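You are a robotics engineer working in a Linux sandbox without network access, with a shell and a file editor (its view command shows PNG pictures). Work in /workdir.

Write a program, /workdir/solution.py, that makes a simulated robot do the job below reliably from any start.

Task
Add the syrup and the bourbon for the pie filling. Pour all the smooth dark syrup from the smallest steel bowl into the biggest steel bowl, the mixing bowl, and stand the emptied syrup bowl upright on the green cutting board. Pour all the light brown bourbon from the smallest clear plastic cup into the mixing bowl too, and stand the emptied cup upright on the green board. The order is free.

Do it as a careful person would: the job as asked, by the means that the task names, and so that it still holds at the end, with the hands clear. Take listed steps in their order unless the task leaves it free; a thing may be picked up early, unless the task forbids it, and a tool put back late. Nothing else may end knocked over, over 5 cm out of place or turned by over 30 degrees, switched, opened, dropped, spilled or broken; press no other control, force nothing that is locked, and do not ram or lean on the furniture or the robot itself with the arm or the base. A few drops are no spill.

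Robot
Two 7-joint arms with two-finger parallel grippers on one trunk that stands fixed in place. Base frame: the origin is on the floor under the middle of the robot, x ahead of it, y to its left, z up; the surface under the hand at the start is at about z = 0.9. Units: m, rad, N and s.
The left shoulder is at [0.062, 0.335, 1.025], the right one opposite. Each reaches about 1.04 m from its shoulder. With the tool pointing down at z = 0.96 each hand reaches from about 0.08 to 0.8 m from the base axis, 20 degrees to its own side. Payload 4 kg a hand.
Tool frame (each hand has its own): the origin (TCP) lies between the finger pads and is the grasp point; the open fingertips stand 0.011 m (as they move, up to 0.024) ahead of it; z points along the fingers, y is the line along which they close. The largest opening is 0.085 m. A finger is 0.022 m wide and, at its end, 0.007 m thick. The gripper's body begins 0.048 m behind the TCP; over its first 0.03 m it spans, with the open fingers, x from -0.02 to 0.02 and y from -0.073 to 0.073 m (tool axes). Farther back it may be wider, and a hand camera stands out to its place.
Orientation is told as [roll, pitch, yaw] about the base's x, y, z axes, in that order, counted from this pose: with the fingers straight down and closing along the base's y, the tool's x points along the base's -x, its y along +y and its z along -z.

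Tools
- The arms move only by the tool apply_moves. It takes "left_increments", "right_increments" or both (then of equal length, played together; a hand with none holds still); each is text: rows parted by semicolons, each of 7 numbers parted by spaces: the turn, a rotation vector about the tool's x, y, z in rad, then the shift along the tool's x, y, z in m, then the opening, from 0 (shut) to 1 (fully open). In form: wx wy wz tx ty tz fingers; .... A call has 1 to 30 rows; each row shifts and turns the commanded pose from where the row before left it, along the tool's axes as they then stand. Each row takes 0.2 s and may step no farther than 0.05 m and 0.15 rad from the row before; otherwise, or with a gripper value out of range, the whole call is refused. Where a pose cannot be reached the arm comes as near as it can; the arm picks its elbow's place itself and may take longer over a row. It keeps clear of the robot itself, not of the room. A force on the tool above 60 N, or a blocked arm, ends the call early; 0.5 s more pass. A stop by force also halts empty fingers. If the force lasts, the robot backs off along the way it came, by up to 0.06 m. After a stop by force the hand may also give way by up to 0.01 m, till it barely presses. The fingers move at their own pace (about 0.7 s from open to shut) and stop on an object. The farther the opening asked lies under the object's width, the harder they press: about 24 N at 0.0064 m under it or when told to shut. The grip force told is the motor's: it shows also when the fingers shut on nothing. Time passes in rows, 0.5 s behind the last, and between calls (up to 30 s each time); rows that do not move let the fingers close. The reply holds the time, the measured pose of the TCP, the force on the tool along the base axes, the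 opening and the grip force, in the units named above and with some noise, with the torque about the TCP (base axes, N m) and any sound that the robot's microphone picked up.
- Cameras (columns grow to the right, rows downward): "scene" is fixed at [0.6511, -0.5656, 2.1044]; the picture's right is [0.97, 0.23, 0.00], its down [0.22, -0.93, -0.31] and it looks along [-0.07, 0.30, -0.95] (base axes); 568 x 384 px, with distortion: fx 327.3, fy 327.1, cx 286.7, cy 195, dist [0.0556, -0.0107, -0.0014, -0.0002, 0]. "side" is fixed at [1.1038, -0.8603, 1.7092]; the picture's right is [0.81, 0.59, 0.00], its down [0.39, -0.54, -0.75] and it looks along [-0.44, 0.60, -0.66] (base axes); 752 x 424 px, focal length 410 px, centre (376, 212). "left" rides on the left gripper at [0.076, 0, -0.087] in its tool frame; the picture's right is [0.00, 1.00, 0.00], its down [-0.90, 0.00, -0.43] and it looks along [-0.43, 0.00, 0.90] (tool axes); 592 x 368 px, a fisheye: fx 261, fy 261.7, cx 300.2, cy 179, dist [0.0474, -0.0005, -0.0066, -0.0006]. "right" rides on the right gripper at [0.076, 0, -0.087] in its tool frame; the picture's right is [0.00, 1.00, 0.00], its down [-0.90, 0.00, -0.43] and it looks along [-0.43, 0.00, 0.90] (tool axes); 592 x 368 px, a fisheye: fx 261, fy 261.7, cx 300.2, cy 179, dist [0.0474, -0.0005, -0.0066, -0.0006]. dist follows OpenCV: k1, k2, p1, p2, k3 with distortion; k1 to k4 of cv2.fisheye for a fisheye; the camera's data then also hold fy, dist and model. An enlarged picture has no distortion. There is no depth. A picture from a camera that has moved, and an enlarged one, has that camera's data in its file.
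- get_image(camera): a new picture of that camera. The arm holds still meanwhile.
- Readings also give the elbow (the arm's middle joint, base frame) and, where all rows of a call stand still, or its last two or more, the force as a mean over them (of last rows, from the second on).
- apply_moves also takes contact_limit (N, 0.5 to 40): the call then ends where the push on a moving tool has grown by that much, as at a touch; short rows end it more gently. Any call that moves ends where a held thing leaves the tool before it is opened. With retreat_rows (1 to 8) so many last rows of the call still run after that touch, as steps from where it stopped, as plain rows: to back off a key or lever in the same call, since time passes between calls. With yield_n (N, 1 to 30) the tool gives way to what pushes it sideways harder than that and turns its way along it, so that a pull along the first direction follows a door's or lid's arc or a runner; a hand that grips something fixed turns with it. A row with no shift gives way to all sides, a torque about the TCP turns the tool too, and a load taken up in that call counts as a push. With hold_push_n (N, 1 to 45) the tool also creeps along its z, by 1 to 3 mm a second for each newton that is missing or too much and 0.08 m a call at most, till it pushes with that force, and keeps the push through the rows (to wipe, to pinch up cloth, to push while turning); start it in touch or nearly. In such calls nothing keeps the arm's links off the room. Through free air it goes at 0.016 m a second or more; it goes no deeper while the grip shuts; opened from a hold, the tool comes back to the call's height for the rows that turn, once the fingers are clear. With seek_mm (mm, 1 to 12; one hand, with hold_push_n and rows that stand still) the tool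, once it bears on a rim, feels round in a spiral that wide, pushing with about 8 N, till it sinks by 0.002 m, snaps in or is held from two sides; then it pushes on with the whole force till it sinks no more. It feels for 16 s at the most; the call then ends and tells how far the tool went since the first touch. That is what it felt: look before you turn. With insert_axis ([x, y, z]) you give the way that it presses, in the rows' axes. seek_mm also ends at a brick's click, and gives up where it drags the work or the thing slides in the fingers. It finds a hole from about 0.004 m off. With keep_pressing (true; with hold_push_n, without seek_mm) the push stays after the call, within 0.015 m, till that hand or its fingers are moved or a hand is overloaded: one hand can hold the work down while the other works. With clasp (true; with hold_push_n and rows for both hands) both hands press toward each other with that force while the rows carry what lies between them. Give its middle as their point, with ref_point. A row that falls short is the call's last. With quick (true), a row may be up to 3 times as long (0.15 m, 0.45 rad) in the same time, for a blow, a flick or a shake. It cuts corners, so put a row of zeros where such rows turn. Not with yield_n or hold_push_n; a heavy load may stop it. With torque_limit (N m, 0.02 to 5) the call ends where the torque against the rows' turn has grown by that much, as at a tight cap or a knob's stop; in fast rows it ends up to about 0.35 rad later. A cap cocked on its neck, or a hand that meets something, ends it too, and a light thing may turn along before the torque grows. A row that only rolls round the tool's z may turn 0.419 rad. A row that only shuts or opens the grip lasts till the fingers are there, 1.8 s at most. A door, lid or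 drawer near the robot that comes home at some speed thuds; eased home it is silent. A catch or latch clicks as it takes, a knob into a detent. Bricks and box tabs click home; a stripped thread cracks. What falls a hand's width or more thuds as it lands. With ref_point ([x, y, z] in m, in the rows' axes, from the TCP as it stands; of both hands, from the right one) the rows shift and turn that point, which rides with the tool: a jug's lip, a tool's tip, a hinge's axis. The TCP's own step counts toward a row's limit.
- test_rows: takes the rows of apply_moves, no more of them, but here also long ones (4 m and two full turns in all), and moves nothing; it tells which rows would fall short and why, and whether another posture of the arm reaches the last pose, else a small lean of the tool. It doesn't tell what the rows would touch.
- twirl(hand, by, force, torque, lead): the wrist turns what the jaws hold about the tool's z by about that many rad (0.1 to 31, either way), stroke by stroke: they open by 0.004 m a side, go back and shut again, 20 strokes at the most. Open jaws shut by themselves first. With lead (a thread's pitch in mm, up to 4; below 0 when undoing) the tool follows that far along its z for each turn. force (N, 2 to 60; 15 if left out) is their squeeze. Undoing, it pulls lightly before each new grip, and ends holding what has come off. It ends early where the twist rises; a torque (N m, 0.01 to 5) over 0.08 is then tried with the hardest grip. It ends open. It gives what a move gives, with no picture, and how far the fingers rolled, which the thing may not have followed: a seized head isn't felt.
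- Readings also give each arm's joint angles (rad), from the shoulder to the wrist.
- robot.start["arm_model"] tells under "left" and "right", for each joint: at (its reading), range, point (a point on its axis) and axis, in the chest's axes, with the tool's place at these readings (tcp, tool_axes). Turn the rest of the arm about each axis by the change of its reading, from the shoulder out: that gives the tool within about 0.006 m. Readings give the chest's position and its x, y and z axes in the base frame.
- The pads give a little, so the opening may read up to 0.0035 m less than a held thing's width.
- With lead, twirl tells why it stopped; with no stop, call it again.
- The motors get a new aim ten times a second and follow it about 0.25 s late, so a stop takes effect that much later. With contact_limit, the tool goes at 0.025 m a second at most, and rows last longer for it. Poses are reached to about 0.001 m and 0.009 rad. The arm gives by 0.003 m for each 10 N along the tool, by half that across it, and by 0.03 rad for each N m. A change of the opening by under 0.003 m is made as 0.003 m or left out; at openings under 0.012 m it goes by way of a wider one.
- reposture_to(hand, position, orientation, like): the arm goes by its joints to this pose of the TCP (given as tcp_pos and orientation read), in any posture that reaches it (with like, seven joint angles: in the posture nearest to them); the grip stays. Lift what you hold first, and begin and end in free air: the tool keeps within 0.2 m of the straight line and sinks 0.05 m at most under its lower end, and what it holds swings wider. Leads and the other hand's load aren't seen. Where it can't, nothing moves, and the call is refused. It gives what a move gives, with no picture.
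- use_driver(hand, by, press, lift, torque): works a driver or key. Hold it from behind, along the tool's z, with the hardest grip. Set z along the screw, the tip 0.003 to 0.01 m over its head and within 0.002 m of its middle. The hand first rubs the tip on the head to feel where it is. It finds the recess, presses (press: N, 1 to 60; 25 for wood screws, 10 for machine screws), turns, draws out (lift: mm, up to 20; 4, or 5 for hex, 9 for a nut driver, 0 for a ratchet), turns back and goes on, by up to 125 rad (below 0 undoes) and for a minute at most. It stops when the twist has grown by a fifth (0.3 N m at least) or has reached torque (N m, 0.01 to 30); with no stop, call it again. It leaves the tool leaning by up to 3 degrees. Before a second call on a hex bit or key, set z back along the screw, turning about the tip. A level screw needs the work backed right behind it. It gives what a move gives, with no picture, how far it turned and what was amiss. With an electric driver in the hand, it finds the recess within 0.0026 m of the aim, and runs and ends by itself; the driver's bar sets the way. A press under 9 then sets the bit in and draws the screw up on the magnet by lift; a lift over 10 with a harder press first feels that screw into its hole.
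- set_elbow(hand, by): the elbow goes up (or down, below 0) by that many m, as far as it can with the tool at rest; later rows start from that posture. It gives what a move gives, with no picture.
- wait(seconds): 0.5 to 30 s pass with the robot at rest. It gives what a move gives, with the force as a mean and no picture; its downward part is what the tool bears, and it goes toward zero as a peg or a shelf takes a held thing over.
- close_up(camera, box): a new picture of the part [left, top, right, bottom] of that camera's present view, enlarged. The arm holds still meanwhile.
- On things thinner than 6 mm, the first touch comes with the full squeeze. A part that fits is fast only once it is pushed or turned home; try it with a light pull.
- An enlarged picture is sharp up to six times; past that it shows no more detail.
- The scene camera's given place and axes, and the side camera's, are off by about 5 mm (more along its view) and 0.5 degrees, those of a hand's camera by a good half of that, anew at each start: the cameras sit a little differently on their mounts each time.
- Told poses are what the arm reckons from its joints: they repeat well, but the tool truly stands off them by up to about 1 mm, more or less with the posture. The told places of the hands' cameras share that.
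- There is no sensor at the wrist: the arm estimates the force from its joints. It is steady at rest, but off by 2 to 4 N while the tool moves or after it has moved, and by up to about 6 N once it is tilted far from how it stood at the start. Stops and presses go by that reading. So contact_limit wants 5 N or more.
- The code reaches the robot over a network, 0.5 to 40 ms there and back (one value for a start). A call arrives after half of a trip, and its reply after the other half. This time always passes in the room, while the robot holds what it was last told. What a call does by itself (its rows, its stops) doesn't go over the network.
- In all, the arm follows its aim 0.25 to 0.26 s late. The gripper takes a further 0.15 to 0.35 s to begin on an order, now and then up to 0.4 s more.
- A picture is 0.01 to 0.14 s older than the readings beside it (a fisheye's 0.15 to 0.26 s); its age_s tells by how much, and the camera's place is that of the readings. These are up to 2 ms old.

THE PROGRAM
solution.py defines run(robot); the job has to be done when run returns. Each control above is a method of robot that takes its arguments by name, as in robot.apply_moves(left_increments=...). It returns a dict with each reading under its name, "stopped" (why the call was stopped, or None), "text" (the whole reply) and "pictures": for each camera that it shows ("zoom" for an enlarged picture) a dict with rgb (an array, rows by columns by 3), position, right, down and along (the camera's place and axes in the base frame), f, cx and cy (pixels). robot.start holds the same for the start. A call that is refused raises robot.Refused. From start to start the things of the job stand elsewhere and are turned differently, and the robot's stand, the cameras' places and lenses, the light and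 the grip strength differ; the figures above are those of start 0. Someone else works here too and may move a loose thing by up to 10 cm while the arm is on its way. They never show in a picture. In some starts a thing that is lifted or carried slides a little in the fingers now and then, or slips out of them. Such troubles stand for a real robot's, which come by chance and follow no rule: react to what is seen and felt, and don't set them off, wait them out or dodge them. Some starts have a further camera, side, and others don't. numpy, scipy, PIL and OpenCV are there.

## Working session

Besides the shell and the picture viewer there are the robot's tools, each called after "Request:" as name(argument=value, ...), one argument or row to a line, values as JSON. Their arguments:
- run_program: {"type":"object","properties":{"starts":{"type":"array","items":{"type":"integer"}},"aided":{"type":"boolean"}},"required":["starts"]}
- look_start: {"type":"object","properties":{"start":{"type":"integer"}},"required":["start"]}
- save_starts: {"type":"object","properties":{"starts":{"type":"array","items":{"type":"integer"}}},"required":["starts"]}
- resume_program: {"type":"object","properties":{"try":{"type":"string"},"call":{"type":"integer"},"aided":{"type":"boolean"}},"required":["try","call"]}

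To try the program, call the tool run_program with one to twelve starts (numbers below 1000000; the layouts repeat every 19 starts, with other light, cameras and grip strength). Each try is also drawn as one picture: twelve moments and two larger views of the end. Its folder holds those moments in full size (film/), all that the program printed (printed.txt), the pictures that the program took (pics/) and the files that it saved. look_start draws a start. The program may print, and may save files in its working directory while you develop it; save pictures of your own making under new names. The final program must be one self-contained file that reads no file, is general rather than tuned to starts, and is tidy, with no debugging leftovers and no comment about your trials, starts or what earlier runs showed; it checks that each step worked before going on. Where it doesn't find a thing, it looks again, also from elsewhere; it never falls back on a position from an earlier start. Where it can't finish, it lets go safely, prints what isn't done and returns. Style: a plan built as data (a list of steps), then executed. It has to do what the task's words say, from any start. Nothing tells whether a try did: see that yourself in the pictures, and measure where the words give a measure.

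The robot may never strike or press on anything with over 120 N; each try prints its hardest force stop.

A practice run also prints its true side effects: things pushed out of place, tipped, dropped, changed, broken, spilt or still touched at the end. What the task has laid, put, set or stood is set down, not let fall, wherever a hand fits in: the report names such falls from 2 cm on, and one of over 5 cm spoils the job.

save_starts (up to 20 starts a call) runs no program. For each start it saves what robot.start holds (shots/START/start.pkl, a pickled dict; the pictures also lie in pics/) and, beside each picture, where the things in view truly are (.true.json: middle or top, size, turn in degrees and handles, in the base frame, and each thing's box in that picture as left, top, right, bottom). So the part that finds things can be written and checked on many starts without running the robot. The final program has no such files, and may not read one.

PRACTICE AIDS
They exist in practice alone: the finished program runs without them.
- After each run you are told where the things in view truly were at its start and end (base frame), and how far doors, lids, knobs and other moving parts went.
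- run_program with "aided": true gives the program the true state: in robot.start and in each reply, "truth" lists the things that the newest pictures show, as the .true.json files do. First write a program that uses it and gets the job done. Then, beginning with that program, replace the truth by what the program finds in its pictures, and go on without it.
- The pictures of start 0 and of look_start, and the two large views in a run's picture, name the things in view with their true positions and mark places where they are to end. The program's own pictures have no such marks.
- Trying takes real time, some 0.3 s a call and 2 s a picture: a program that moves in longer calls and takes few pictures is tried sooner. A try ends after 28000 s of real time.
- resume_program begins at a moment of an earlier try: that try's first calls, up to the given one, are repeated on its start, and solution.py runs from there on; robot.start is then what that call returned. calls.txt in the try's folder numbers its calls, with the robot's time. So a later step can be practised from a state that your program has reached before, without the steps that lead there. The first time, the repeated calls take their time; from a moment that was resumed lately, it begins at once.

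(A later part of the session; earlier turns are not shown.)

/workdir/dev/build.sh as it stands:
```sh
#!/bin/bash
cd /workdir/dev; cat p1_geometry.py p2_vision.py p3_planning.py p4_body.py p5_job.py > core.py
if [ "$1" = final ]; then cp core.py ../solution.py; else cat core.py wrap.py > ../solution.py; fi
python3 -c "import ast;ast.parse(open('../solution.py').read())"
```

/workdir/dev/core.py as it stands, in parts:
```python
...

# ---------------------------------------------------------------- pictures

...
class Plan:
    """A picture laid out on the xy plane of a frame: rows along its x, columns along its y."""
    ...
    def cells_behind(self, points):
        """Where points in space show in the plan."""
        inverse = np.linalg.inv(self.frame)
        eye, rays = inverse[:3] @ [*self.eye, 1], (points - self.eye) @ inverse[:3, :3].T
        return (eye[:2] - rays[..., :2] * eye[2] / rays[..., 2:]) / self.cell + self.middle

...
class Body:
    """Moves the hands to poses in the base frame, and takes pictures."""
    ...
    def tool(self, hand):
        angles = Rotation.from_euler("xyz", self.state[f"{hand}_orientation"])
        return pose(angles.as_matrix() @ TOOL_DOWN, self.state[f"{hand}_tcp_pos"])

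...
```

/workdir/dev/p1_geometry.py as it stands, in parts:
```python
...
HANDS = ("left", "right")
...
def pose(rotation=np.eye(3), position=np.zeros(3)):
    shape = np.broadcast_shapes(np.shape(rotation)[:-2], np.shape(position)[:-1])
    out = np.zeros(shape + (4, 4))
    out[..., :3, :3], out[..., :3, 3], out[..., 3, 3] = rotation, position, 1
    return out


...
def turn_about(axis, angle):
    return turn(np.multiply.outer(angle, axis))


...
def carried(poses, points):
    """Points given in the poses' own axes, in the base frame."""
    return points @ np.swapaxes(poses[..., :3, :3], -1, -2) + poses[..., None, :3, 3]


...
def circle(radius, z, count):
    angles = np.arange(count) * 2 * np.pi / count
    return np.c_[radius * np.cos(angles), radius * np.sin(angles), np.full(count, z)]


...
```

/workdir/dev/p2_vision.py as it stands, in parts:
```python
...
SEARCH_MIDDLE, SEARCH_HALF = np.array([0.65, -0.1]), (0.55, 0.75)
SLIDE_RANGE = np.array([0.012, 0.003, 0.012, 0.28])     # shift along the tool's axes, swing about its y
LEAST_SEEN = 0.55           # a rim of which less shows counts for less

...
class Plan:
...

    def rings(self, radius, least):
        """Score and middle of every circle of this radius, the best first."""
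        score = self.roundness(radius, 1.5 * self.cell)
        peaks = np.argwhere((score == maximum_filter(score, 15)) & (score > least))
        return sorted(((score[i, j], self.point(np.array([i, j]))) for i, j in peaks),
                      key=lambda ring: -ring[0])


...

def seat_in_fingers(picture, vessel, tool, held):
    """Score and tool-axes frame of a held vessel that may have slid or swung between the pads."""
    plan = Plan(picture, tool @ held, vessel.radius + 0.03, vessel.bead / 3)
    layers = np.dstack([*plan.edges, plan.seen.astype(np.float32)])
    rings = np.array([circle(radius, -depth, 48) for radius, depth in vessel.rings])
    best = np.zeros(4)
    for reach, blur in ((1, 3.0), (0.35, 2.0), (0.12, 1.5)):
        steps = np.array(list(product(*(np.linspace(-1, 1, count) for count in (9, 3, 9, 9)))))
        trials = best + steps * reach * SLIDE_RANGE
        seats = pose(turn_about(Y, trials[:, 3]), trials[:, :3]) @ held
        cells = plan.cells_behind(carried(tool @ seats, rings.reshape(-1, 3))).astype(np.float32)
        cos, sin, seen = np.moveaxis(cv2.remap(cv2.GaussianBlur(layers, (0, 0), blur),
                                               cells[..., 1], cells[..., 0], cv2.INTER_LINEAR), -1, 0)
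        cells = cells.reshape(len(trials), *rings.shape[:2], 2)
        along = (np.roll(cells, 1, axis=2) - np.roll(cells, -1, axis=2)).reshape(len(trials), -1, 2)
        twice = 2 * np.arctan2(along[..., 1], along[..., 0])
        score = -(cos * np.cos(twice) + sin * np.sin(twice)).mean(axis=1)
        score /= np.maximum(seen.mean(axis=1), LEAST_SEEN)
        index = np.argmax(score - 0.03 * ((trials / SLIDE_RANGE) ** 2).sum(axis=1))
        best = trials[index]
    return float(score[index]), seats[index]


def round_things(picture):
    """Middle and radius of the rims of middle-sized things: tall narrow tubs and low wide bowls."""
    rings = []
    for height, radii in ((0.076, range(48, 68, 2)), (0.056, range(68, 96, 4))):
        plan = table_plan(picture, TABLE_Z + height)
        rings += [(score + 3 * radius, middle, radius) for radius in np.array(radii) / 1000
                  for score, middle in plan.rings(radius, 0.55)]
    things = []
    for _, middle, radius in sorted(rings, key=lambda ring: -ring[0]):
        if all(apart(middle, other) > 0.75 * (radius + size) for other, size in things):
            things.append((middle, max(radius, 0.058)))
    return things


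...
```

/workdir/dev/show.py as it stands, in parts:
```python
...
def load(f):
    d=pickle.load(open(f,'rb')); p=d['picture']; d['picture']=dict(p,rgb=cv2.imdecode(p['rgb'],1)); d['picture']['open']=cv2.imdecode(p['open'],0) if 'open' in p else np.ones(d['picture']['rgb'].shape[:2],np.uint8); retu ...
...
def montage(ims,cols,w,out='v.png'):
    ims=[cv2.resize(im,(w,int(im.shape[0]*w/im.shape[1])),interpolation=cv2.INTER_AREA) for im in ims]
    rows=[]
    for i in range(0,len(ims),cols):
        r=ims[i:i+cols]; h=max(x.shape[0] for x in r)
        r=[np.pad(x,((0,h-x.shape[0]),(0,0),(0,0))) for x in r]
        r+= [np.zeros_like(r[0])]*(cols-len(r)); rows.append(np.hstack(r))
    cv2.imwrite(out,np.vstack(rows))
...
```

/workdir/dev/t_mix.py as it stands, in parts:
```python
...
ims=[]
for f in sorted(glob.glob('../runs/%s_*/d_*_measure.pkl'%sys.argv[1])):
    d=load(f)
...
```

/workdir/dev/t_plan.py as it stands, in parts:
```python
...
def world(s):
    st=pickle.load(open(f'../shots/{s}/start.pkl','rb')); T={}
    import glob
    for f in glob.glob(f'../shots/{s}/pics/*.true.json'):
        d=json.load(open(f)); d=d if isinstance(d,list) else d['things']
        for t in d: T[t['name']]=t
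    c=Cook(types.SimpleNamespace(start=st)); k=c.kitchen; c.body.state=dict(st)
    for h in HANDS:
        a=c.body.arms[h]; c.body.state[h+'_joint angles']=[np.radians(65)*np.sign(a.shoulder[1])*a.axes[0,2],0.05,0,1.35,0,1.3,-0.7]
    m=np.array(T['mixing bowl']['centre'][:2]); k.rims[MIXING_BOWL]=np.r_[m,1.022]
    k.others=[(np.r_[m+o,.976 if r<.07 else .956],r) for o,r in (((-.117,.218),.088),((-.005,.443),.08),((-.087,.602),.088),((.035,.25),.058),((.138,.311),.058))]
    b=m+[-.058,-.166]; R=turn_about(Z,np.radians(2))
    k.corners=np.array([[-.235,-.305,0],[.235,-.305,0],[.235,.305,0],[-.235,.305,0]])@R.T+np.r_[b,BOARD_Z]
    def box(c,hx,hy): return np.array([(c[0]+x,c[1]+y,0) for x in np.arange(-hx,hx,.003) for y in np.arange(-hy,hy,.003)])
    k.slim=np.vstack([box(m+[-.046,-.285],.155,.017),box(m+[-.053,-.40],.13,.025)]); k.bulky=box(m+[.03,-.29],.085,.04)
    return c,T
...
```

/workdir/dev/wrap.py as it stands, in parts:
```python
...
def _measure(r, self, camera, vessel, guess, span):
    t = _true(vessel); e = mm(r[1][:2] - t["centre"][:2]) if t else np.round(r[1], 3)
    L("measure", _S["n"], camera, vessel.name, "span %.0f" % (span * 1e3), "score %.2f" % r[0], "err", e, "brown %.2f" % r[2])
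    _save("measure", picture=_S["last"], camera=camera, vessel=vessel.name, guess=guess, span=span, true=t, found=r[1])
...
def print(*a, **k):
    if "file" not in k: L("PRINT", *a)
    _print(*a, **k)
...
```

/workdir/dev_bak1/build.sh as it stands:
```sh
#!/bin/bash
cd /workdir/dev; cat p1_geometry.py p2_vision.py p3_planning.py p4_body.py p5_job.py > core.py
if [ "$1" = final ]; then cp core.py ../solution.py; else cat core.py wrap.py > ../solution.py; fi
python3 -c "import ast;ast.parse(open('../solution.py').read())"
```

```bash
cd /workdir/runs && for s in 29 30; do echo == $s; sed -n '/grip bourbon/,$p' 019_start$s/log.txt | grep -v "mixing bowl\|others" | cut -c1-200 | head -42; done; grep -n "" 019_start30/calls.txt | sed -n '98,112p' | cut -c1-200
```

```text
== 29
 112.5 grip bourbon cup right 1 cost 1.4 [ 0.78  0.25 -0.57] [0.26, 0.71, -0.11, 0.86, 0.11, 0.62, -0.05]
 124.5 fingers 72 right 1.0 w 0.0853 force 0.0 tcp [0.8601, -0.0748, 1.1699] []
 124.5 measure 74 right bourbon cup span 35 score 0.76 err [3.5, 1.4] brown 0.60
 128.7 measure 76 right bourbon cup span 20 score 0.68 err [4.7, 1.5] brown 0.44
 133.6 measure 79 right bourbon cup span 20 score 0.76 err [2.2, 1.6] brown 0.49
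 136.7 fingers 81 right 0.74 w 0.0659 force 8.9 tcp [0.9617, -0.0421, 0.9341] [('portion cup', [0.957, -0.043, 0.923], 0)]
 144.9 held 84 bourbon cup score 0.63 w 0.0659 lean exp 0 est 6 true 0 exp-true [4.5, 0.6, -0.6] est-true [0.0, -0.5, 7.7] brown 0.42 gap 9 mm 6 deg
 144.9 way pour cost 3.2 q [1.74, 0.58, 1.37, 1.83, 0.43, 0.81, -1.44] -45.0 276.0
 151.4 held 87 bourbon cup score 0.61 w 0.0659 lean exp 0 est 4 true 0 exp-true [3.0, -3.4, 0.1] est-true [3.0, -2.9, 2.2] brown 0.46 gap 2 mm 4 deg
 167.3 held 92 bourbon cup score 0.46 w 0.0659 lean exp 112 est 114 true 112 exp-true [3.2, 1.2, -3.2] est-true [1.4, -7.9, -3.3] brown 0.00 gap 9 mm 3 deg
 173.6 held 94 bourbon cup score 0.53 w 0.0659 lean exp 0 est 0 true 0 exp-true [3.4, -2.9, 0.2] est-true [2.7, -1.8, 3.4] brown 0.19 gap 3 mm 0 deg
 173.6 board 96 slim 17604 bulky 8183 corners [[0.216, -0.124], [0.244, -0.732], [0.716, -0.71], [0.687, -0.102]]
 173.6 way stand cost 1015.7 q [3.05, 1.0, 2.63, 2.15, 0.07, 1.08, -0.61] [ 0.316 -0.184  0.948] [ 0.82  0.01 -0.57]
 173.6 PRINT Trouble in the step 'stand the bourbon cup on the board': no free place on the board is in reach for the bourbon cup.
 177.7 board 101 slim 17594 bulky 8182 corners [[0.216, -0.124], [0.244, -0.732], [0.716, -0.71], [0.687, -0.102]]
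 177.7 way stand cost 1016.0 q [2.79, -0.53, 0.07, 2.22, 0.7, 2.04, -2.29] [ 0.316 -0.184  0.948] [ 0.79  0.22 -0.57]
 187.2   call 104 apply_moves None [('right hand out of reach, approached as far as the arm can', 'row 2 (row 2: joint 1 at its end (1 is at the shoulder); short by 0.006 m and 0.0 rad)')]
 187.2 PRINT Trouble in getting clear: the right hand didn't get there: the arm fell short.
 190.5 board 109 slim 18030 bulky 8366 corners [[0.216, -0.124], [0.244, -0.732], [0.716, -0.71], [0.687, -0.102]]
 190.5 way stand cost 771.2 q [1.81, -1.28, 0.91, 0.78, 0.89, 1.79, 0.91] [ 0.656 -0.656  0.948] [ 0.56  0.6  -0.57]
 193.2   call 111 apply_moves None [('right hand out of reach, approached as far as the arm can', 'row 3 (row 3: joint 1 at its end (1 is at the shoulder); short by 0.008 m and 0.0 rad)')]
 193.2 PRINT Trouble in getting clear: the right hand didn't get there: the arm fell short.
 196.7 board 116 slim 18033 bulky 8348 corners [[0.216, -0.124], [0.244, -0.732], [0.716, -0.71], [0.687, -0.102]]
 196.7 way stand cost 760.9 q [3.05, 0.08, 1.47, 1.87, 0.69, 1.84, -2.19] [ 0.3   -0.2    0.948] [ 0.71 -0.42 -0.57]
 199.6   call 118 apply_moves None [('right hand out of reach, approached as far as the arm can', 'row 4 (row 4: joint 1 at its end (1 is at the shoulder); short by 0.011 m and 0.0 rad)')]
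 199.6 PRINT Trouble in getting clear: the right hand didn't get there: the arm fell short.
 199.6 board 120 slim 18017 bulky 8318 corners [[0.216, -0.124], [0.244, -0.732], [0.716, -0.71], [0.687, -0.102]]
 199.6 way stand cost 762.2 q [3.04, 0.04, 1.38, 1.88, 0.69, 1.89, -2.26] [ 0.3   -0.224  0.948] [ 0.67 -0.47 -0.57]
 199.6 PRINT Trouble in the step 'stand the bourbon cup on the board': no free place on the board is in reach for the bourbon cup.
 204.1 board 125 slim 18003 bulky 8310 corners [[0.216, -0.124], [0.244, -0.732], [0.716, -0.71], [0.687, -0.102]]
 204.1 way stand cost 762.3 q [3.05, 0.03, 1.27, 1.88, 0.69, 1.9, -2.27] [ 0.28  -0.184  0.948] [ 0.74 -0.35 -0.57]
 206.7   call 127 apply_moves None [('right hand out of reach, approached as far as the arm can', 'row 3 (row 3: joint 1 at its end (1 is at the shoulder); short by 0.007 m and 0.0 rad)')]
 206.7 PRINT Trouble in getting clear: the right hand didn't get there: the arm fell short.
 210.2 board 132 slim 17981 bulky 8316 corners [[0.216, -0.124], [0.244, -0.732], [0.716, -0.71], [0.687, -0.102]]
 210.2 way stand cost 762.4 q [3.05, 0.03, 1.26, 1.88, 0.69, 1.9, -2.27] [ 0.28  -0.184  0.948] [ 0.74 -0.35 -0.57]
 212.9   call 134 apply_moves None [('right hand out of reach, approached as far as the arm can', 'row 3 (row 3: joint 1 at its end (1 is at the shoulder); short by 0.008 m and 0.0 rad)')]
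 212.9 PRINT Trouble in getting clear: the right hand didn't get there: the arm fell short.
 216.4 board 139 slim 18035 bulky 8330 corners [[0.216, -0.124], [0.244, -0.732], [0.716, -0.71], [0.687, -0.102]]
 216.4 way stand cost 764.0 q [3.05, 0.27, 1.82, 1.91, 0.59, 1.77, -2.05] [ 0.28  -0.212  0.948] [ 0.71 -0.42 -0.57]
 219.1   call 141 apply_moves None [('right hand out of reach, approached as far as the arm can', 'row 3 (row 3: joint 1 at its end (1 is at the shoulder); short by 0.004 m and 0.0 rad)')]
 219.1 PRINT Trouble in getting clear: the right hand didn't get there: the arm fell short.
 219.1 board 143 slim 17948 bulky 8286 corners [[0.216, -0.124], [0.244, -0.732], [0.716, -0.71], [0.687, -0.102]]
== 30
 120.6 grip bourbon cup right 3 cost 2.4 [ 0.91 -0.02 -0.42] [0.75, 0.62, 0.55, 1.23, 0.43, 0.33, -0.83]
 134.7 fingers 72 right 1.0 w 0.0852 force 0.0 tcp [0.8248, -0.0987, 1.1696] []
 134.7 measure 74 right bourbon cup span 35 score 0.74 err [-1.6, -0.1] brown 0.49
 138.9 measure 76 right bourbon cup span 20 score 0.62 err [-6.9, -2.0] brown 0.30
 143.9 measure 79 right bourbon cup span 20 score 0.62 err [-2.8, -0.7] brown 0.35
 146.2 fingers 81 right 0.74 w 0.0657 force 6.8 tcp [0.932, -0.1008, 0.9341] [('portion cup', [0.94, -0.1, 0.923], 0)]
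 154.1 held 84 bourbon cup score 0.67 w 0.0657 lean exp 0 est 1 true 0 exp-true [-7.7, -0.8, -0.7] est-true [0.8, -1.0, -6.5] brown 0.38 gap 10 mm 1 deg
 154.1 way pour cost 3.2 q [1.9, 0.63, 1.58, 2.14, 0.77, 0.52, -1.74] -25.0 300.0
 162.7 held 88 bourbon cup score 0.67 w 0.0653 lean exp 0 est 2 true 3 exp-true [-6.8, 5.3, -1.4] est-true [-1.2, 0.5, -3.8] brown 0.35 gap 8 mm 2 deg
 178.7 held 93 bourbon cup score 0.33 w 0.0647 lean exp 112 est 113 true 110 exp-true [-4.4, -0.9, 10.4] est-true [-2.2, 1.9, 2.3] brown 0.00 gap 9 mm 2 deg
 185.2 held 95 bourbon cup score 0.64 w 0.0647 lean exp 0 est 0 true 1 exp-true [-8.3, 6.2, -5.4] est-true [-1.2, 0.2, -5.2] brown 0.06 gap 9 mm 0 deg
 185.2 board 97 slim 16712 bulky 7789 corners [[0.223, -0.17], [0.245, -0.778], [0.717, -0.76], [0.695, -0.153]]
 185.2 way stand cost 765.6 q [1.64, -0.89, 2.28, 0.89, 2.64, -1.37, -1.67] [ 0.656 -0.705  0.948] [ 0.81  0.42 -0.42]
 185.2 PRINT Trouble in the step 'stand the bourbon cup on the board': no free place on the board is in reach for the bourbon cup.
 189.4 board 102 slim 16661 bulky 7842 corners [[0.223, -0.17], [0.245, -0.778], [0.717, -0.76], [0.695, -0.153]]
 189.4 way stand cost 765.6 q [1.64, -0.89, 2.28, 0.89, 2.64, -1.37, -1.67] [ 0.656 -0.705  0.948] [ 0.81  0.42 -0.42]
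 197.6   call 104 apply_moves None [('right hand out of reach, approached as far as the arm can', 'row 3 (row 3: joint 1 at its end (1 is at the shoulder); short by 0.009 m and 0.0 rad)')]
 197.6 PRINT Trouble in getting clear: the right hand didn't get there: the arm fell short.
 199.2 PRINT The bourbon cup fell from the fingers; some of its liquid may be spilt.
 200.3   call 106 apply_moves None [('heard', 'thud')]
 201.3 fingers 107 right 1.0 w 0.0852 force 0.0 tcp [0.9122, -0.1095, 1.0912] []
 202.1   call 108 apply_moves None [('right hand out of reach, approached as far as the arm can', 'row 1 (row 1: joint 1 at its end (1 is at the shoulder); short by 0.003 m and 0.0 rad)')]
 202.1 PRINT Trouble in getting clear: the right hand can't rise: the arm fell short.
 204.6   call 110 apply_moves None [('right hand out of reach, approached as far as the arm can', 'row 2 (row 2: joint 1 at its end (1 is at the shoulder); short by 0.014 m and 0.0 rad)')]
 204.6 PRINT Trouble in getting clear: the right hand can't rise: the arm fell short.
 205.3   call 111 apply_moves None [('right hand out of reach, approached as far as the arm can', 'row 1 (row 1: joint 1 at its end (1 is at the shoulder); short by 0.005 m and 0.0 rad)')]
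 205.3 PRINT Trouble in the step 'pick up the bourbon cup': the right hand can't rise: the arm fell short.
 207.6   call 113 apply_moves None [('right hand out of reach, approached as far as the arm can', 'row 1 (row 1: joint 1 at its end (1 is at the shoulder); short by 0.005 m and 0.0 rad)')]
 207.6 PRINT Trouble in getting clear: the right hand can't rise: the arm fell short.
 209.9   call 115 apply_moves None [('right hand out of reach, approached as far as the arm can', 'row 1 (row 1: joint 1 at its end (1 is at the shoulder); short by 0.004 m and 0.0 rad)')]
 209.9 PRINT Trouble in getting clear: the right hand can't rise: the arm fell short.
 212.2   call 117 apply_moves None [('right hand out of reach, approached as far as the arm can', 'row 1 (row 1: joint 1 at its end (1 is at the shoulder); short by 0.004 m and 0.0 rad)')]
 223.6 measure 122 scene syrup bowl span 25 score 0.78 err [4.4, -0.4] brown 0.23
 223.6 measure 124 scene bourbon cup span 25 score 0.34 err [-798.3, 106.0] brown 0.00
 223.6 measure 125 scene bourbon cup span 25 score 0.40 err [179.6, -220.0] brown 0.00
 223.6 measure 126 scene bourbon cup span 25 score 0.28 err [-696.9, -175.3] brown 0.00
 223.6 measure 127 scene bourbon cup span 25 score 0.29 err [-241.0, -660.8] brown 0.00
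 223.6 measure 129 side bourbon cup span 25 score 0.43 err [-4.3, -23.4] brown 0.00
 223.6 measure 130 side bourbon cup span 25 score 0.33 err [-509.7, 134.1] brown 0.00
 223.6 measure 131 side bourbon cup span 25 score 0.18 err [-466.2, -685.4] brown 0.00
 223.6 measure 132 side bourbon cup span 25 score 0.34 err [-208.3, 106.6] brown 0.00
 233.8 measure 135 left bourbon cup span 25 score 0.35 err [-542.3, -253.5] brown 0.23
98:98 187.5 s wait
99:99 188.4 s apply_moves
100:100 189.4 s apply_moves
101:101 189.4 s close_up
102:102 189.5 s close_up
103:103 196.5 s apply_moves
104:104 197.6 s apply_moves
105:105 199.2 s wait
106:106 200.3 s apply_moves
107:107 201.3 s wait
108:108 202.1 s apply_moves
109:109 203.6 s wait
110:110 204.6 s apply_moves
111:111 205.3 s apply_moves
112:112 206.9 s wait
```

View /workdir/runs/019_start30/film.png

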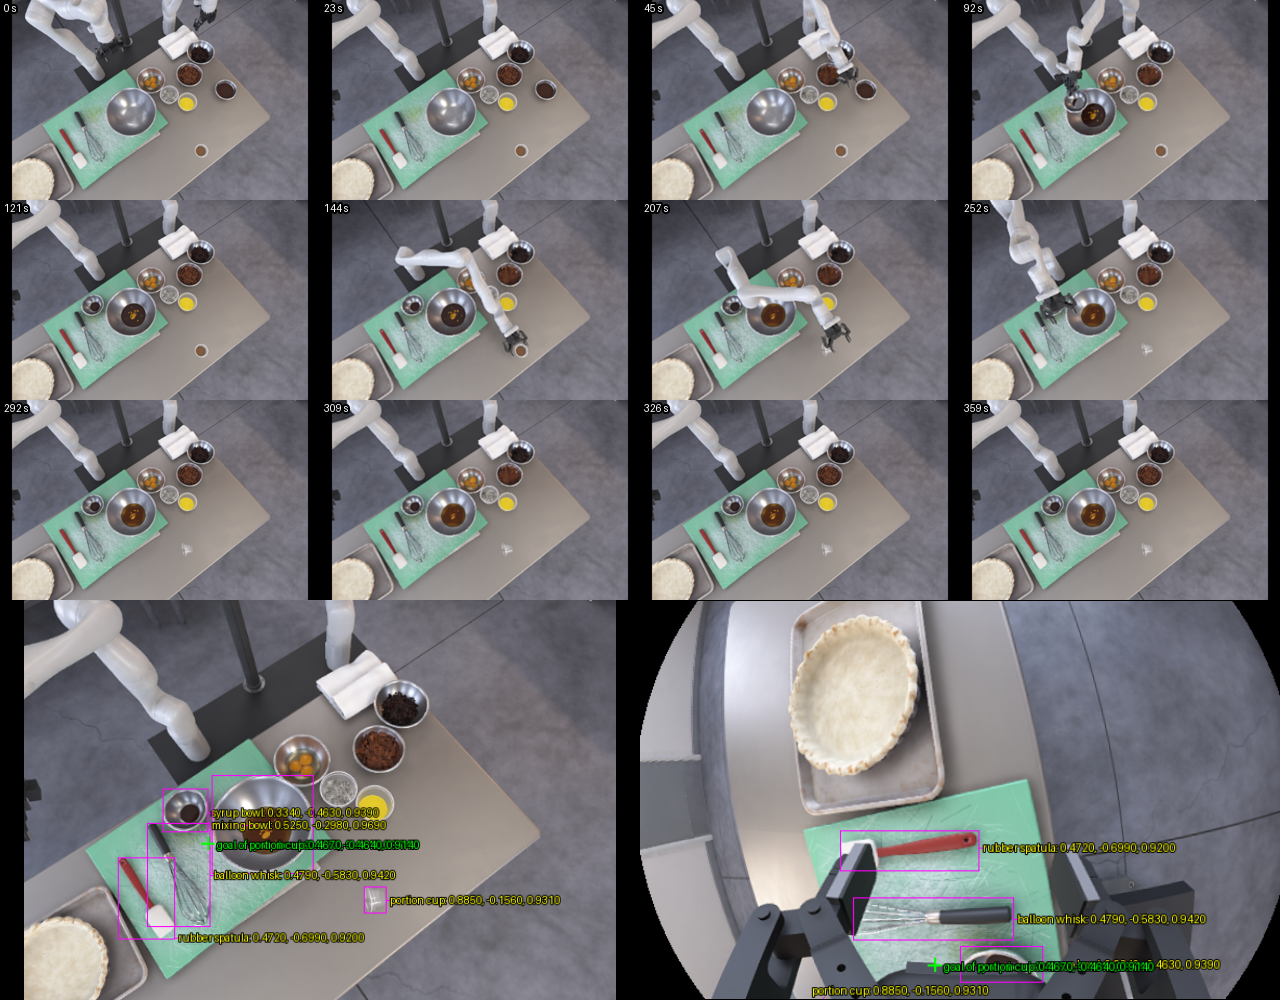

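```bash
cd /workdir/runs && python3 - <<'E'
import re,glob,pickle,numpy as np
for r in sorted(glob.glob('01[89]_start*')):
    L=open(r+'/log.txt').read().splitlines(); out=[]
    for i,l in enumerate(L):
        m=re.search(r'grip (\w+ \w+) (\w+) (\d+) cost \S+ \[(.*?)\]',l)
        if not m: continue
        f=np.array(m[4].split(),float)[:2]; f/=np.linalg.norm(f); e=[]
        for k in L[i+1:]:
            mm=re.search(r'measure \d+ (left|right) .* err \[(.*?), (.*?)\]',k)
            if mm: v=np.array([float(mm[2]),float(mm[3])]); e.append('%4.1f/%4.1f'%(v@f,v@[-f[1],f[0]]))
            mm=re.search(r'fingers \d+ \w+ (0.74|0.0) w (\S+) force (\S+)',k)
            if mm: e.append('w%.1f F%s'%(float(mm[2])*1e3,mm[3])); break
        ws=[re.search(r' w (\S+)',k)[1][-3:] for k in L[i+1:] if ' held ' in k and m[1] in k and 'score' in k][:6]
        out.append('%s%s%s '%(m[1][0],m[2][0],m[3])+' '.join(e)+' '+','.join(ws))
    br=[re.search(r'brown (\S+)',k)[1] for k in L if 'scene syrup' in k][-1]
    print(r[9:],' | '.join(out),'brown',br)
d=pickle.load(open(sorted(glob.glob('019_start30/d_*_held.pkl'))[3],'rb')); print(d['true'])
E
cat /workdir/dev/t_fill.py | head -30
```

```text
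13 sl0  0.5/-5.3 -1.9/-4.7 -1.1/-2.3 w5.2 F37.6 049,032,032,032,032 | sl2  0.7/-3.4  0.8/-5.1  0.8/-2.0 w6.1 F38.9 049,032,032,032,032 | br2  1.9/ 2.2  3.1/ 0.8 -3.0/ 0.7 w66.7 F11.5 667,667,664,664,664 brown 0.00
14 sl0 -0.3/-2.4 -1.5/-3.8 -2.7/-4.0 w5.2 F28.1 052,048,048,048,048,003 | bl0  1.4/ 0.7 -1.6/-0.3  1.9/ 0.1 w67.0 F10.3 067,067,659,659,651 brown 0.00
15 sl0 -4.3/-0.8 -5.3/-2.2 -3.1/-0.9 w4.8 F37.7 048,032,032,032,029 | br0 -2.4/ 0.4 -2.9/ 1.0 -2.5/-1.0 w66.0 F13.7 066,655,655,653,653 brown 0.24
16 sl3 -1.9/ 2.2 -3.1/ 5.4 -10.0/ 6.2 w5.3 F30.7 053,053,053,053,053 | br1 -0.8/ 2.2 -0.9/ 1.4 -1.4/ 0.8 w67.1 F9.7 671,671,671,671,671 brown 0.24
3 sl0  0.8/ 3.6 -0.4/ 4.5  1.8/ 5.7 w5.7 F25.6 057,057,057,048,048 | br2  8.2/-0.7  5.7/ 0.2  8.6/ 2.7 w66.9 F11.3 663,663,663,663,663 brown 0.24
7 sl0 -3.3/ 1.7 -5.8/-0.8 -9.1/-2.3 w5.3 F34.8 053,053,053,053,053 | br4  1.6/-1.5 -3.2/-0.1 -3.7/ 1.2 w66.8 F10.5 668,668,668,668,668 brown 0.24
19 sl0 -0.9/-0.9 -3.6/-3.3 -4.6/-3.5 w5.3 F24.7 053,053,053,053,053 | bl0  0.4/-1.7 -2.0/-0.6  0.6/-0.1 w66.9 F11.2 669,669,669,669,669 brown 0.26
20 sl0 -4.4/-1.2 -5.4/-2.8 -5.8/-1.7 w5.6 F28.1 056,056,056,056,056 | br2  4.8/ 1.9  4.8/ 1.9  6.4/ 2.7 w67.1 F8.9 671,671,671,671,671 brown 0.25
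21 sl0  0.5/ 4.2 -1.6/ 2.9  0.6/ 4.4 w5.5 F24.0 055,055,055,055,055 | bl0  2.1/ 4.5  1.3/ 2.8  0.6/ 1.1 w66.3 F8.3 659,655,655,652,652 brown 0.24
23 sl0  0.7/-5.6  1.1/-7.1  1.3/-4.6 w5.5 F32.9 055,055,055,055,055 | br0  1.9/ 7.6  2.4/ 5.6  2.4/ 4.9 w66.7 F9.6 667,667,667,667,667 brown 0.24
25 sl0 -5.2/-2.4 -7.6/-4.1 -7.7/-4.1 w5.6 F20.6 056,056,056,056,056 | bl0 -1.7/-1.8 -4.2/-5.0 -2.4/-4.0 w66.8 F7.0 668,668,668,668,668 brown 0.24
27 sl0 -2.7/-5.6 -4.9/-6.1 -4.7/-7.3 w4.8 F21.3 048,048,048,048,048 | br2  0.8/ 1.2 -2.3/-1.6 -1.3/-2.0 w66.0 F7.1 066,066,066,066,066 brown 0.24
29 sl0 -2.3/-1.0 -4.8/-2.6 -4.7/-1.3 w5.8 F29.9 058,058,058,058,058 | br1  3.8/ 0.3  4.9/-0.0  2.6/ 0.9 w65.9 F8.9 659,659,659,659,659 brown 0.26
30 sl0 -0.1/ 0.5 -0.0/ 0.4  1.1/ 1.2 w5.6 F36.4 056,056,056,056,056 | br3 -1.6/-0.1 -6.9/-2.2 -2.8/-0.8 w65.7 F6.8 657,653,647,647 brown 0.23
31 sl0  1.4/-0.1 -0.6/-0.9  1.8/ 2.4 w5.1 F22.1 051,051,051,051,051 | br1  2.1/-0.5  3.0/ 0.1  1.0/-0.3 w65.9 F8.0 659,659,659,659,659 brown 0.24
32 sl0 -2.2/ 0.7 -4.3/ 0.2 -2.5/ 3.0 w5.3 F26.1 053,053,053,053,053 | br2  2.1/-1.4  3.4/-1.0  1.2/-2.0 w66.9 F9.8 669,669,669,669,669 brown 0.24
34 sl0 -7.7/ 0.4 -7.6/ 0.5 -4.2/ 2.0 w5.6 F36.2 053,053,043,043,004 | br0 -2.6/ 3.6 -2.1/ 3.4 -1.6/ 2.0 w66.8 F10.9 668,668,665,665,665 brown 0.18
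36 sl0  2.5/-0.2  1.5/-0.5  1.5/-0.6 w5.8 F34.6 005,047,047,047,047,047 | br0  0.7/ 4.6  2.1/ 2.1 -5.1/ 0.7 w66.2 F10.0 662,662,662,662,662 brown 0.24
{'name': 'syrup bowl', 'centre': [0.454, -0.334, 1.084], 'size': [0.125, 0.125, 0.049], 'yaw': -146.0, 'tilt': 2, 'foot_top_z': [1.057, 1.111]}
from show import *
import glob
for f in sorted(glob.glob('../runs/0[01][067]_start*/log.txt'),key=lambda f:int(f.split('start')[1].split('/')[0])):
    out=[]
    for name in ('syrup bowl','bourbon cup'):
        ds=[load(g) for g in sorted(glob.glob(f[:-7]+'d_*_measure.pkl'))]
        ds=[d for d in ds if d['vessel']==name and d['camera'] in HANDS][:2]
        if not ds: continue
        v=V[name]; res=[]
        for d in ds[1:]:
            best=(0,)
            for dep in np.arange(0.004,0.04,0.001):
                fr=pose(position=d['found']-dep*Z)
                pl=Plan(d['picture'],fr,v.rim,0.0007)
                r=np.linalg.norm(pl.points-fr[:3,3],axis=-1)
                R,G,B=np.moveaxis(pl.rgb,-1,0); br=(R>1.2*G+2)&(R>1.2*B+2)
                off=pl.points-fr[:3,3]; ang=np.arctan2(off[...,1],off[...,0])
                ex,ey=pl.edges; al=ex*np.cos(2*ang)+ey*np.sin(2*ang)
                for rad in np.arange(0.55,0.98,0.01)*v.rim:
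                    s=br[(r<rad)&(r>rad-0.003)].mean()-br[(r>rad)&(r<rad+0.003)].mean()
                    if s>best[0]: best=(s,dep,rad)
            res.append('%.2f depth %.0f r %.0f'%(best[0],best[1]*1e3,best[2]*1e3))
        out.append(name[:5]+' '+' | '.join(res))
    print(f.split('/')[2],out)
```

```bash
cd /workdir/dev && cat > t_res.py <<'E'
from show import *
import glob
ims=[]
for r in sys.argv[1:]:
    ds=[load(g) for g in sorted(glob.glob('../runs/'+r+'/d_*_measure.pkl'))]
    ds=[d for d in ds if d['vessel']=='syrup bowl' and d['found'][1]<-0.1]
    for d in [[x for x in ds if x['camera'] in HANDS][-1:],[x for x in ds if x['camera'] not in HANDS][-1:]]:
        if not d: continue
        d=d[0]; pl=Plan(d['picture'],pose(position=d['found']-0.0465*Z),0.06,0.0004); im=pl.rgb[...,::-1].astype(np.uint8).copy()
        for rr in (0.03,0.035): cv2.circle(im,tuple(int(x) for x in pl.middle),int(rr/0.0004),(0,255,0),1)
        cv2.putText(im,r[:3]+' '+r[9:]+' '+d['camera'],(5,20),0,0.6,(0,255,255),2); ims.append(im)
montage(ims,5,260)
E
python3 t_res.py 010_start2 010_start3 010_start5 018_start13 018_start14 018_start3 019_start19 019_start29 019_start34; grep -n "rest(\|FULL_TILT =" ../dev_bak1/p5_job.py ../dev_bak1/p3_planning.py
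```

```text
../dev_bak1/p5_job.py:115:        body.rest(3)
../dev_bak1/p3_planning.py:99:FULL_TILT = np.radians(112)
```

View /workdir/dev/v.png

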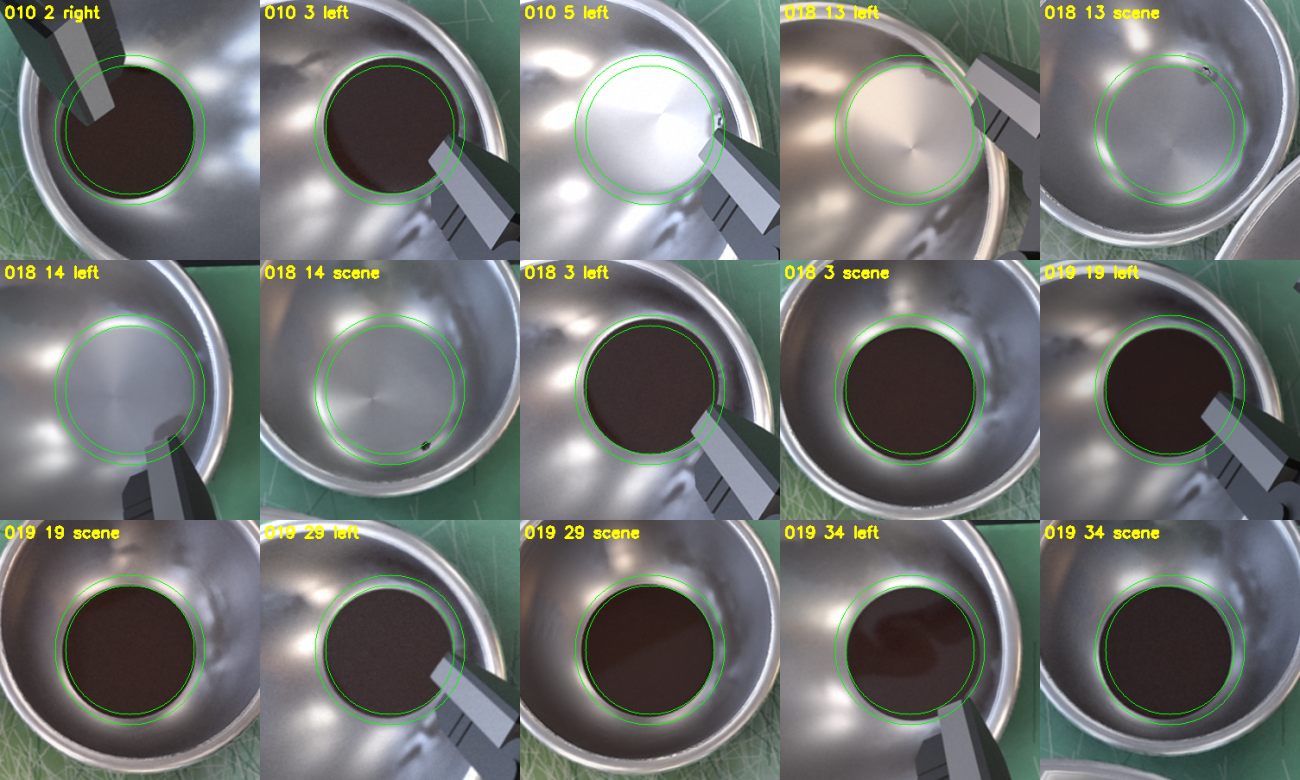

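```bash
cd /workdir/dev && cat > t_fing.py <<'E'
from t_plan import *
from show import montage
ims=[]
for s in map(int,sys.argv[1:]):
    st=pickle.load(open(f'../shots/{s}/start.pkl','rb')); b=Body(types.SimpleNamespace(start=st))
    for h in HANDS:
        p=dict(st['pictures'][h]); p['open']=np.ones(p['rgb'].shape[:2],np.uint8)
        fr=b.tool(h)@pose(np.c_[-Z,Y,X],[0.011,0,-0.01])
        pl=Plan(p,fr,(0.04,0.08),0.0004); im=(255*(pl.rgb[...,::-1]/255)**0.6).astype(np.uint8).copy()
        for y in (-.0425,.0425):
            c=pl.cells_behind(carried(b.tool(h),np.array([[.011,y,.011],[.011,y,-.026]]))).round().astype(int)[:,::-1]
            for q in c: cv2.circle(im,tuple(map(int,q)),2,(0,0,255),-1)
        cv2.putText(im,'%d %s'%(s,h),(150,20),0,0.6,(0,255,255),2); ims.append(im)
montage(ims,3,420)
E
python3 t_fing.py 3 7 13 14 15 16
```

```text
(no output)
```

View /workdir/dev/v.png

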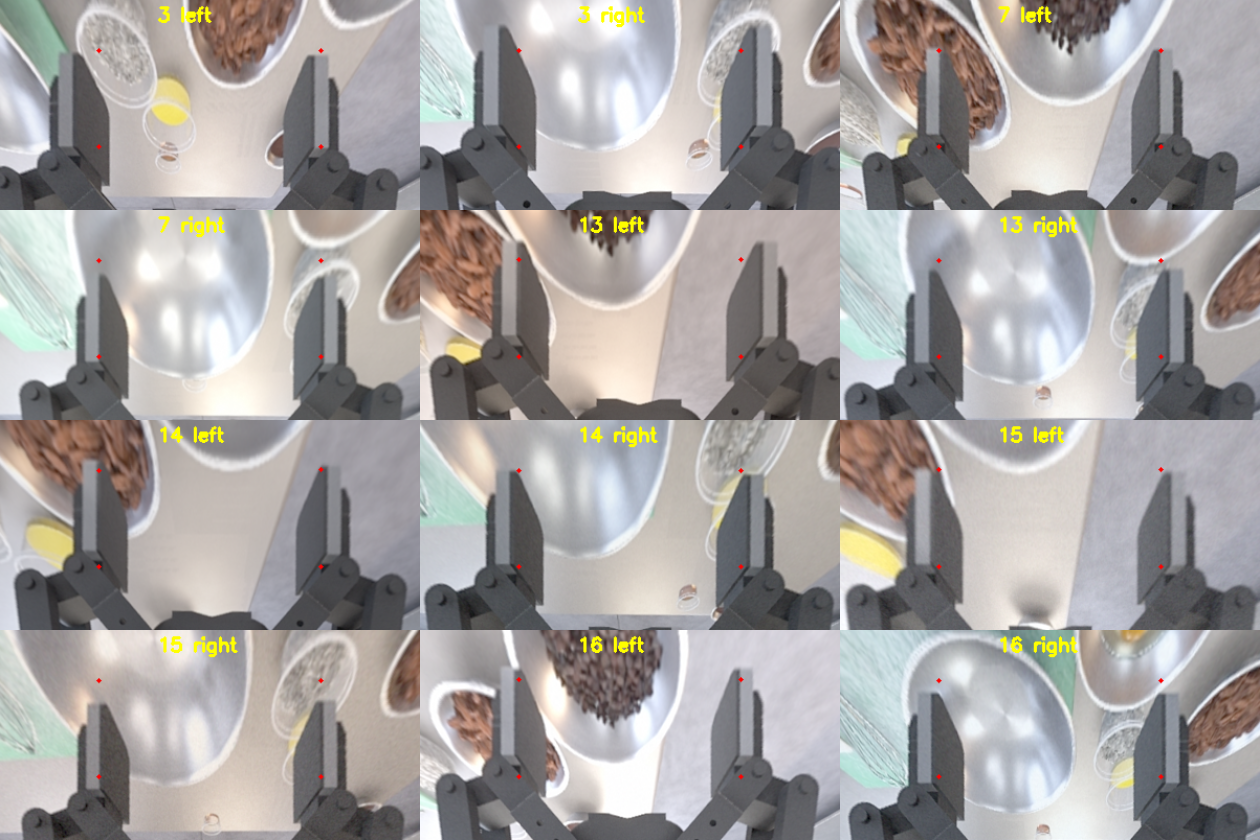

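```bash
cd /workdir/dev && cp -r /workdir/dev /workdir/dev_bak2 && python3 - <<'E'
def sub(f,a,b,n=1):
    s=open(f).read(); assert s.count(a)==n,(f,a,s.count(a)); open(f,'w').write(s.replace(a,b))
s=open('p2_vision.py').read()
a=s.index('def seat_in_fingers('); b=s.index('def round_things(')
s=s[:a]+'''def seat_in_fingers(picture, vessel, tool, held):
    """Score and tool-axes frame of a held vessel that may have slid or swung between the pads."""
    plan = Plan(picture, tool @ held, vessel.radius + 0.03, vessel.bead / 3)
    rings = np.array([circle(radius, -depth, 48) for radius, depth in vessel.rings])

    def seats(slides):
        return pose(turn_about(Y, slides[..., 3]), slides[..., :3]) @ held

    score, slide = plan.fit(lambda slides: carried((tool @ seats(slides))[:, None], rings),
                            limits=[0.012, 0.003, 0.012, 0.28], counts=(9, 3, 9, 9))
    return score, seats(slide)


def finger_offset(picture, tool):
    """Score and tool-axes shift of the open fingers in their hand's picture, from where they are."""
    top, tip, root, face, back = 0.011, 0.011, -0.022, 0.0425, 0.0475
    ends = np.array([[(top, face, root), (top, face, tip)], [(top, back, root), (top, back, tip)],
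                     [(-top, face, root), (-top, face, tip)], [(-top, face, tip), (top, face, tip)],
                     [(top, face, tip), (top, back, tip)]])
    ends = np.concatenate([ends, ends * [1, -1, 1]])
    lines = np.linspace(ends[:, 0], ends[:, 1], 14, axis=1)[:, 1:-1]
    plan = Plan(picture, tool @ pose(np.c_[-Z, Y, X], [top, 0, -0.01]), (0.045, 0.07), 0.0005)
    return plan.fit(lambda shifts: carried((tool @ pose(position=shifts))[:, None], lines),
                    limits=[0.012] * 3, counts=(17,) * 3)


'''+s[b:]
s=s.replace('''SLIDE_RANGE = np.array([0.012, 0.003, 0.012, 0.28])     # shift along the tool's axes, swing about its y
''','')
s=s.replace('''    def rings(self, radius, least):''','''    def fit(self, curves_for, limits, counts):
        """Score and parameters, within limits of zero, of the curves in space that edges follow best."""
        layers = np.dstack([*self.edges, self.seen.astype(np.float32)])
        steps = np.array(list(product(*(np.linspace(-1, 1, count) for count in counts)))) * limits
        best = np.zeros(len(limits))
        for reach, blur in ((1, 3.0), (0.35, 2.0), (0.12, 1.5)):
            trials = best + reach * steps
            cells = self.cells_behind(curves_for(trials)).astype(np.float32)
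            row, column = np.moveaxis(cells.reshape(len(trials), -1, 2), -1, 0)
            samples = cv2.remap(cv2.GaussianBlur(layers, (0, 0), blur), column, row, cv2.INTER_LINEAR)
            cos, sin, seen = np.moveaxis(samples, -1, 0)
            along = np.gradient(cells, axis=-2).reshape(len(trials), -1, 2)
            twice = 2 * np.arctan2(along[..., 1], along[..., 0])
            score = -(cos * np.cos(twice) + sin * np.sin(twice)).mean(axis=1)
            score /= np.maximum(seen.mean(axis=1), LEAST_SEEN)
            index = np.argmax(score - 0.03 * ((trials / limits) ** 2).sum(axis=1))
            best = trials[index]
        return float(score[index]), best

    def rings(self, radius, least):''')
open('p2_vision.py','w').write(s)
E
./build.sh; cat > t_fing.py <<'E'
from t_plan import *
from show import montage,load,V
import glob
ims=[];E=[];R=[]
for s in map(int,sys.argv[1:]):
    st=pickle.load(open(f'../shots/{s}/start.pkl','rb')); b=Body(types.SimpleNamespace(start=st)); o=[]
    for h in HANDS:
        p=dict(st['pictures'][h]); p['open']=np.ones(p['rgb'].shape[:2],np.uint8); t=time.time()
        sc,e=finger_offset(p,b.tool(h)); E.append(e); t=time.time()-t
        fr=b.tool(h)@pose(np.c_[-Z,Y,X],[0.011,0,-0.01])
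        pl=Plan(dict(p,position=p['position']-b.tool(h)[:3,:3]@e),fr,(0.04,0.08),0.0004); im=(255*(pl.rgb[...,::-1]/255)**0.6).astype(np.uint8).copy()
        for y in (-1,1):
            c=pl.cells_behind(carried(b.tool(h),np.array([[.011,y*.0425,.011],[.011,y*.0425,-.022],[-.011,y*.0425,.011],[-.011,y*.0425,-.022],[.011,y*.0475,.011]]))).round().astype(int)[:,::-1]
            for q in c: cv2.circle(im,tuple(map(int,q)),2,(0,0,255),-1)
        cv2.putText(im,'%d %s'%(s,h),(150,20),0,0.6,(0,255,255),2); ims.append(im)
        o.append('%s %.2f %s'%(h[0],sc,(e*1e3).round(1)))
        for f in sorted(glob.glob(f'../runs/0[01][6708]_start{s}/d_*_measure.pkl')):
            d=pickle.load(open(f,'rb'))
            if d['camera']!=h or d['vessel']=='mixing bowl' or not d['true'] or d['span']<0.015 or abs(d['span']-.025)<1e-6: continue
            d=load(f); pic=d['picture']
            if 'open' not in pickle.load(open(f,'rb'))['picture'] and pic['position'][2]<1.1: continue
            cam=pose(np.c_[pic['right'],pic['down'],pic['along']],pic['position'])
            # tool axes from the picture's place: the zoom may be turned, so use the level heading only
            R.append((s,h,d,e))
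    print(s,' | '.join(o),'%.1fs'%t)
print(np.mean(E,0).round(4),np.std(E,0).round(4)); montage(ims[:24],4,320)
pickle.dump({(s,h):e for (s,h),e in zip(product(map(int,sys.argv[1:]),HANDS),E)},open('/tmp/E.pkl','wb'))
E
python3 t_fing.py $(seq 0 18)
```

```text
0 l 0.62 [ 2.4 -0.3 -7. ] | r 0.63 [ 1.2  2.8 -3.2] 0.1s
1 l 0.63 [ 0.5  0.  -0.3] | r 0.59 [0.2 0.2 1.2] 0.1s
2 l 0.59 [ 5.7 -0.3 -7.2] | r 0.64 [ 4.7 -0.8 -5.8] 0.2s
3 l 0.57 [ 4.7 -6.  -8.2] | r 0.60 [ 9.2 -0.8  0.3] 0.2s
4 l 0.65 [  6.    3.5 -13.2] | r 0.58 [ 3.4 -2.  -5.4] 0.2s
5 l 0.57 [ 7.3  1.8 -7.5] | r 0.64 [ 0.7 -4.  -7. ] 0.1s
6 l 0.58 [-2.6 -3.8  1.8] | r 0.60 [-0.2  0.3 -3.7] 0.2s
7 l 0.62 [-1.1 -0.3  2.6] | r 0.62 [ 0.4  0.7 -3.5] 0.2s
8 l 0.63 [ 3.   1.3 -5.6] | r 0.63 [ 3.4 -0.2 -4.4] 0.2s
9 l 0.64 [ 0.   4.5 -3. ] | r 0.63 [ 3.   1.8 -0.6] 0.2s
10 l 0.61 [ 0.7 -1.  -3.1] | r 0.58 [ 5.  1. -8.] 0.2s
11 l 0.65 [ 3.3  2.8 -7.4] | r 0.60 [-0.9 -1.3 -2.1] 0.2s
12 l 0.55 [  7.9   0.3 -10.4] | r 0.61 [ 2.   0.5 -3.3] 0.1s
13 l 0.59 [ 5.5  3.5 -1. ] | r 0.60 [ 4.7 -0.2 -5. ] 0.1s
14 l 0.62 [1.8 0.7 1.2] | r 0.59 [ 4.  -0.2 -6.4] 0.1s
15 l 0.68 [ 4.7  0.2 -6.4] | r 0.59 [-0.6  0.5 -7.1] 0.2s
16 l 0.59 [ 0.5 -1.1  4.1] | r 0.63 [ 2.6 -0.7 -8.1] 0.2s
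17 l 0.66 [ 4.   0.9 -6.1] | r 0.66 [-3.2  0.9 -0.5] 0.2s
18 l 0.62 [  4.2  -2.5 -10. ] | r 0.68 [ 2.   1.3 -3.9] 0.2s
[ 0.0026  0.0001 -0.0043] [0.0028 0.002  0.0039]
```

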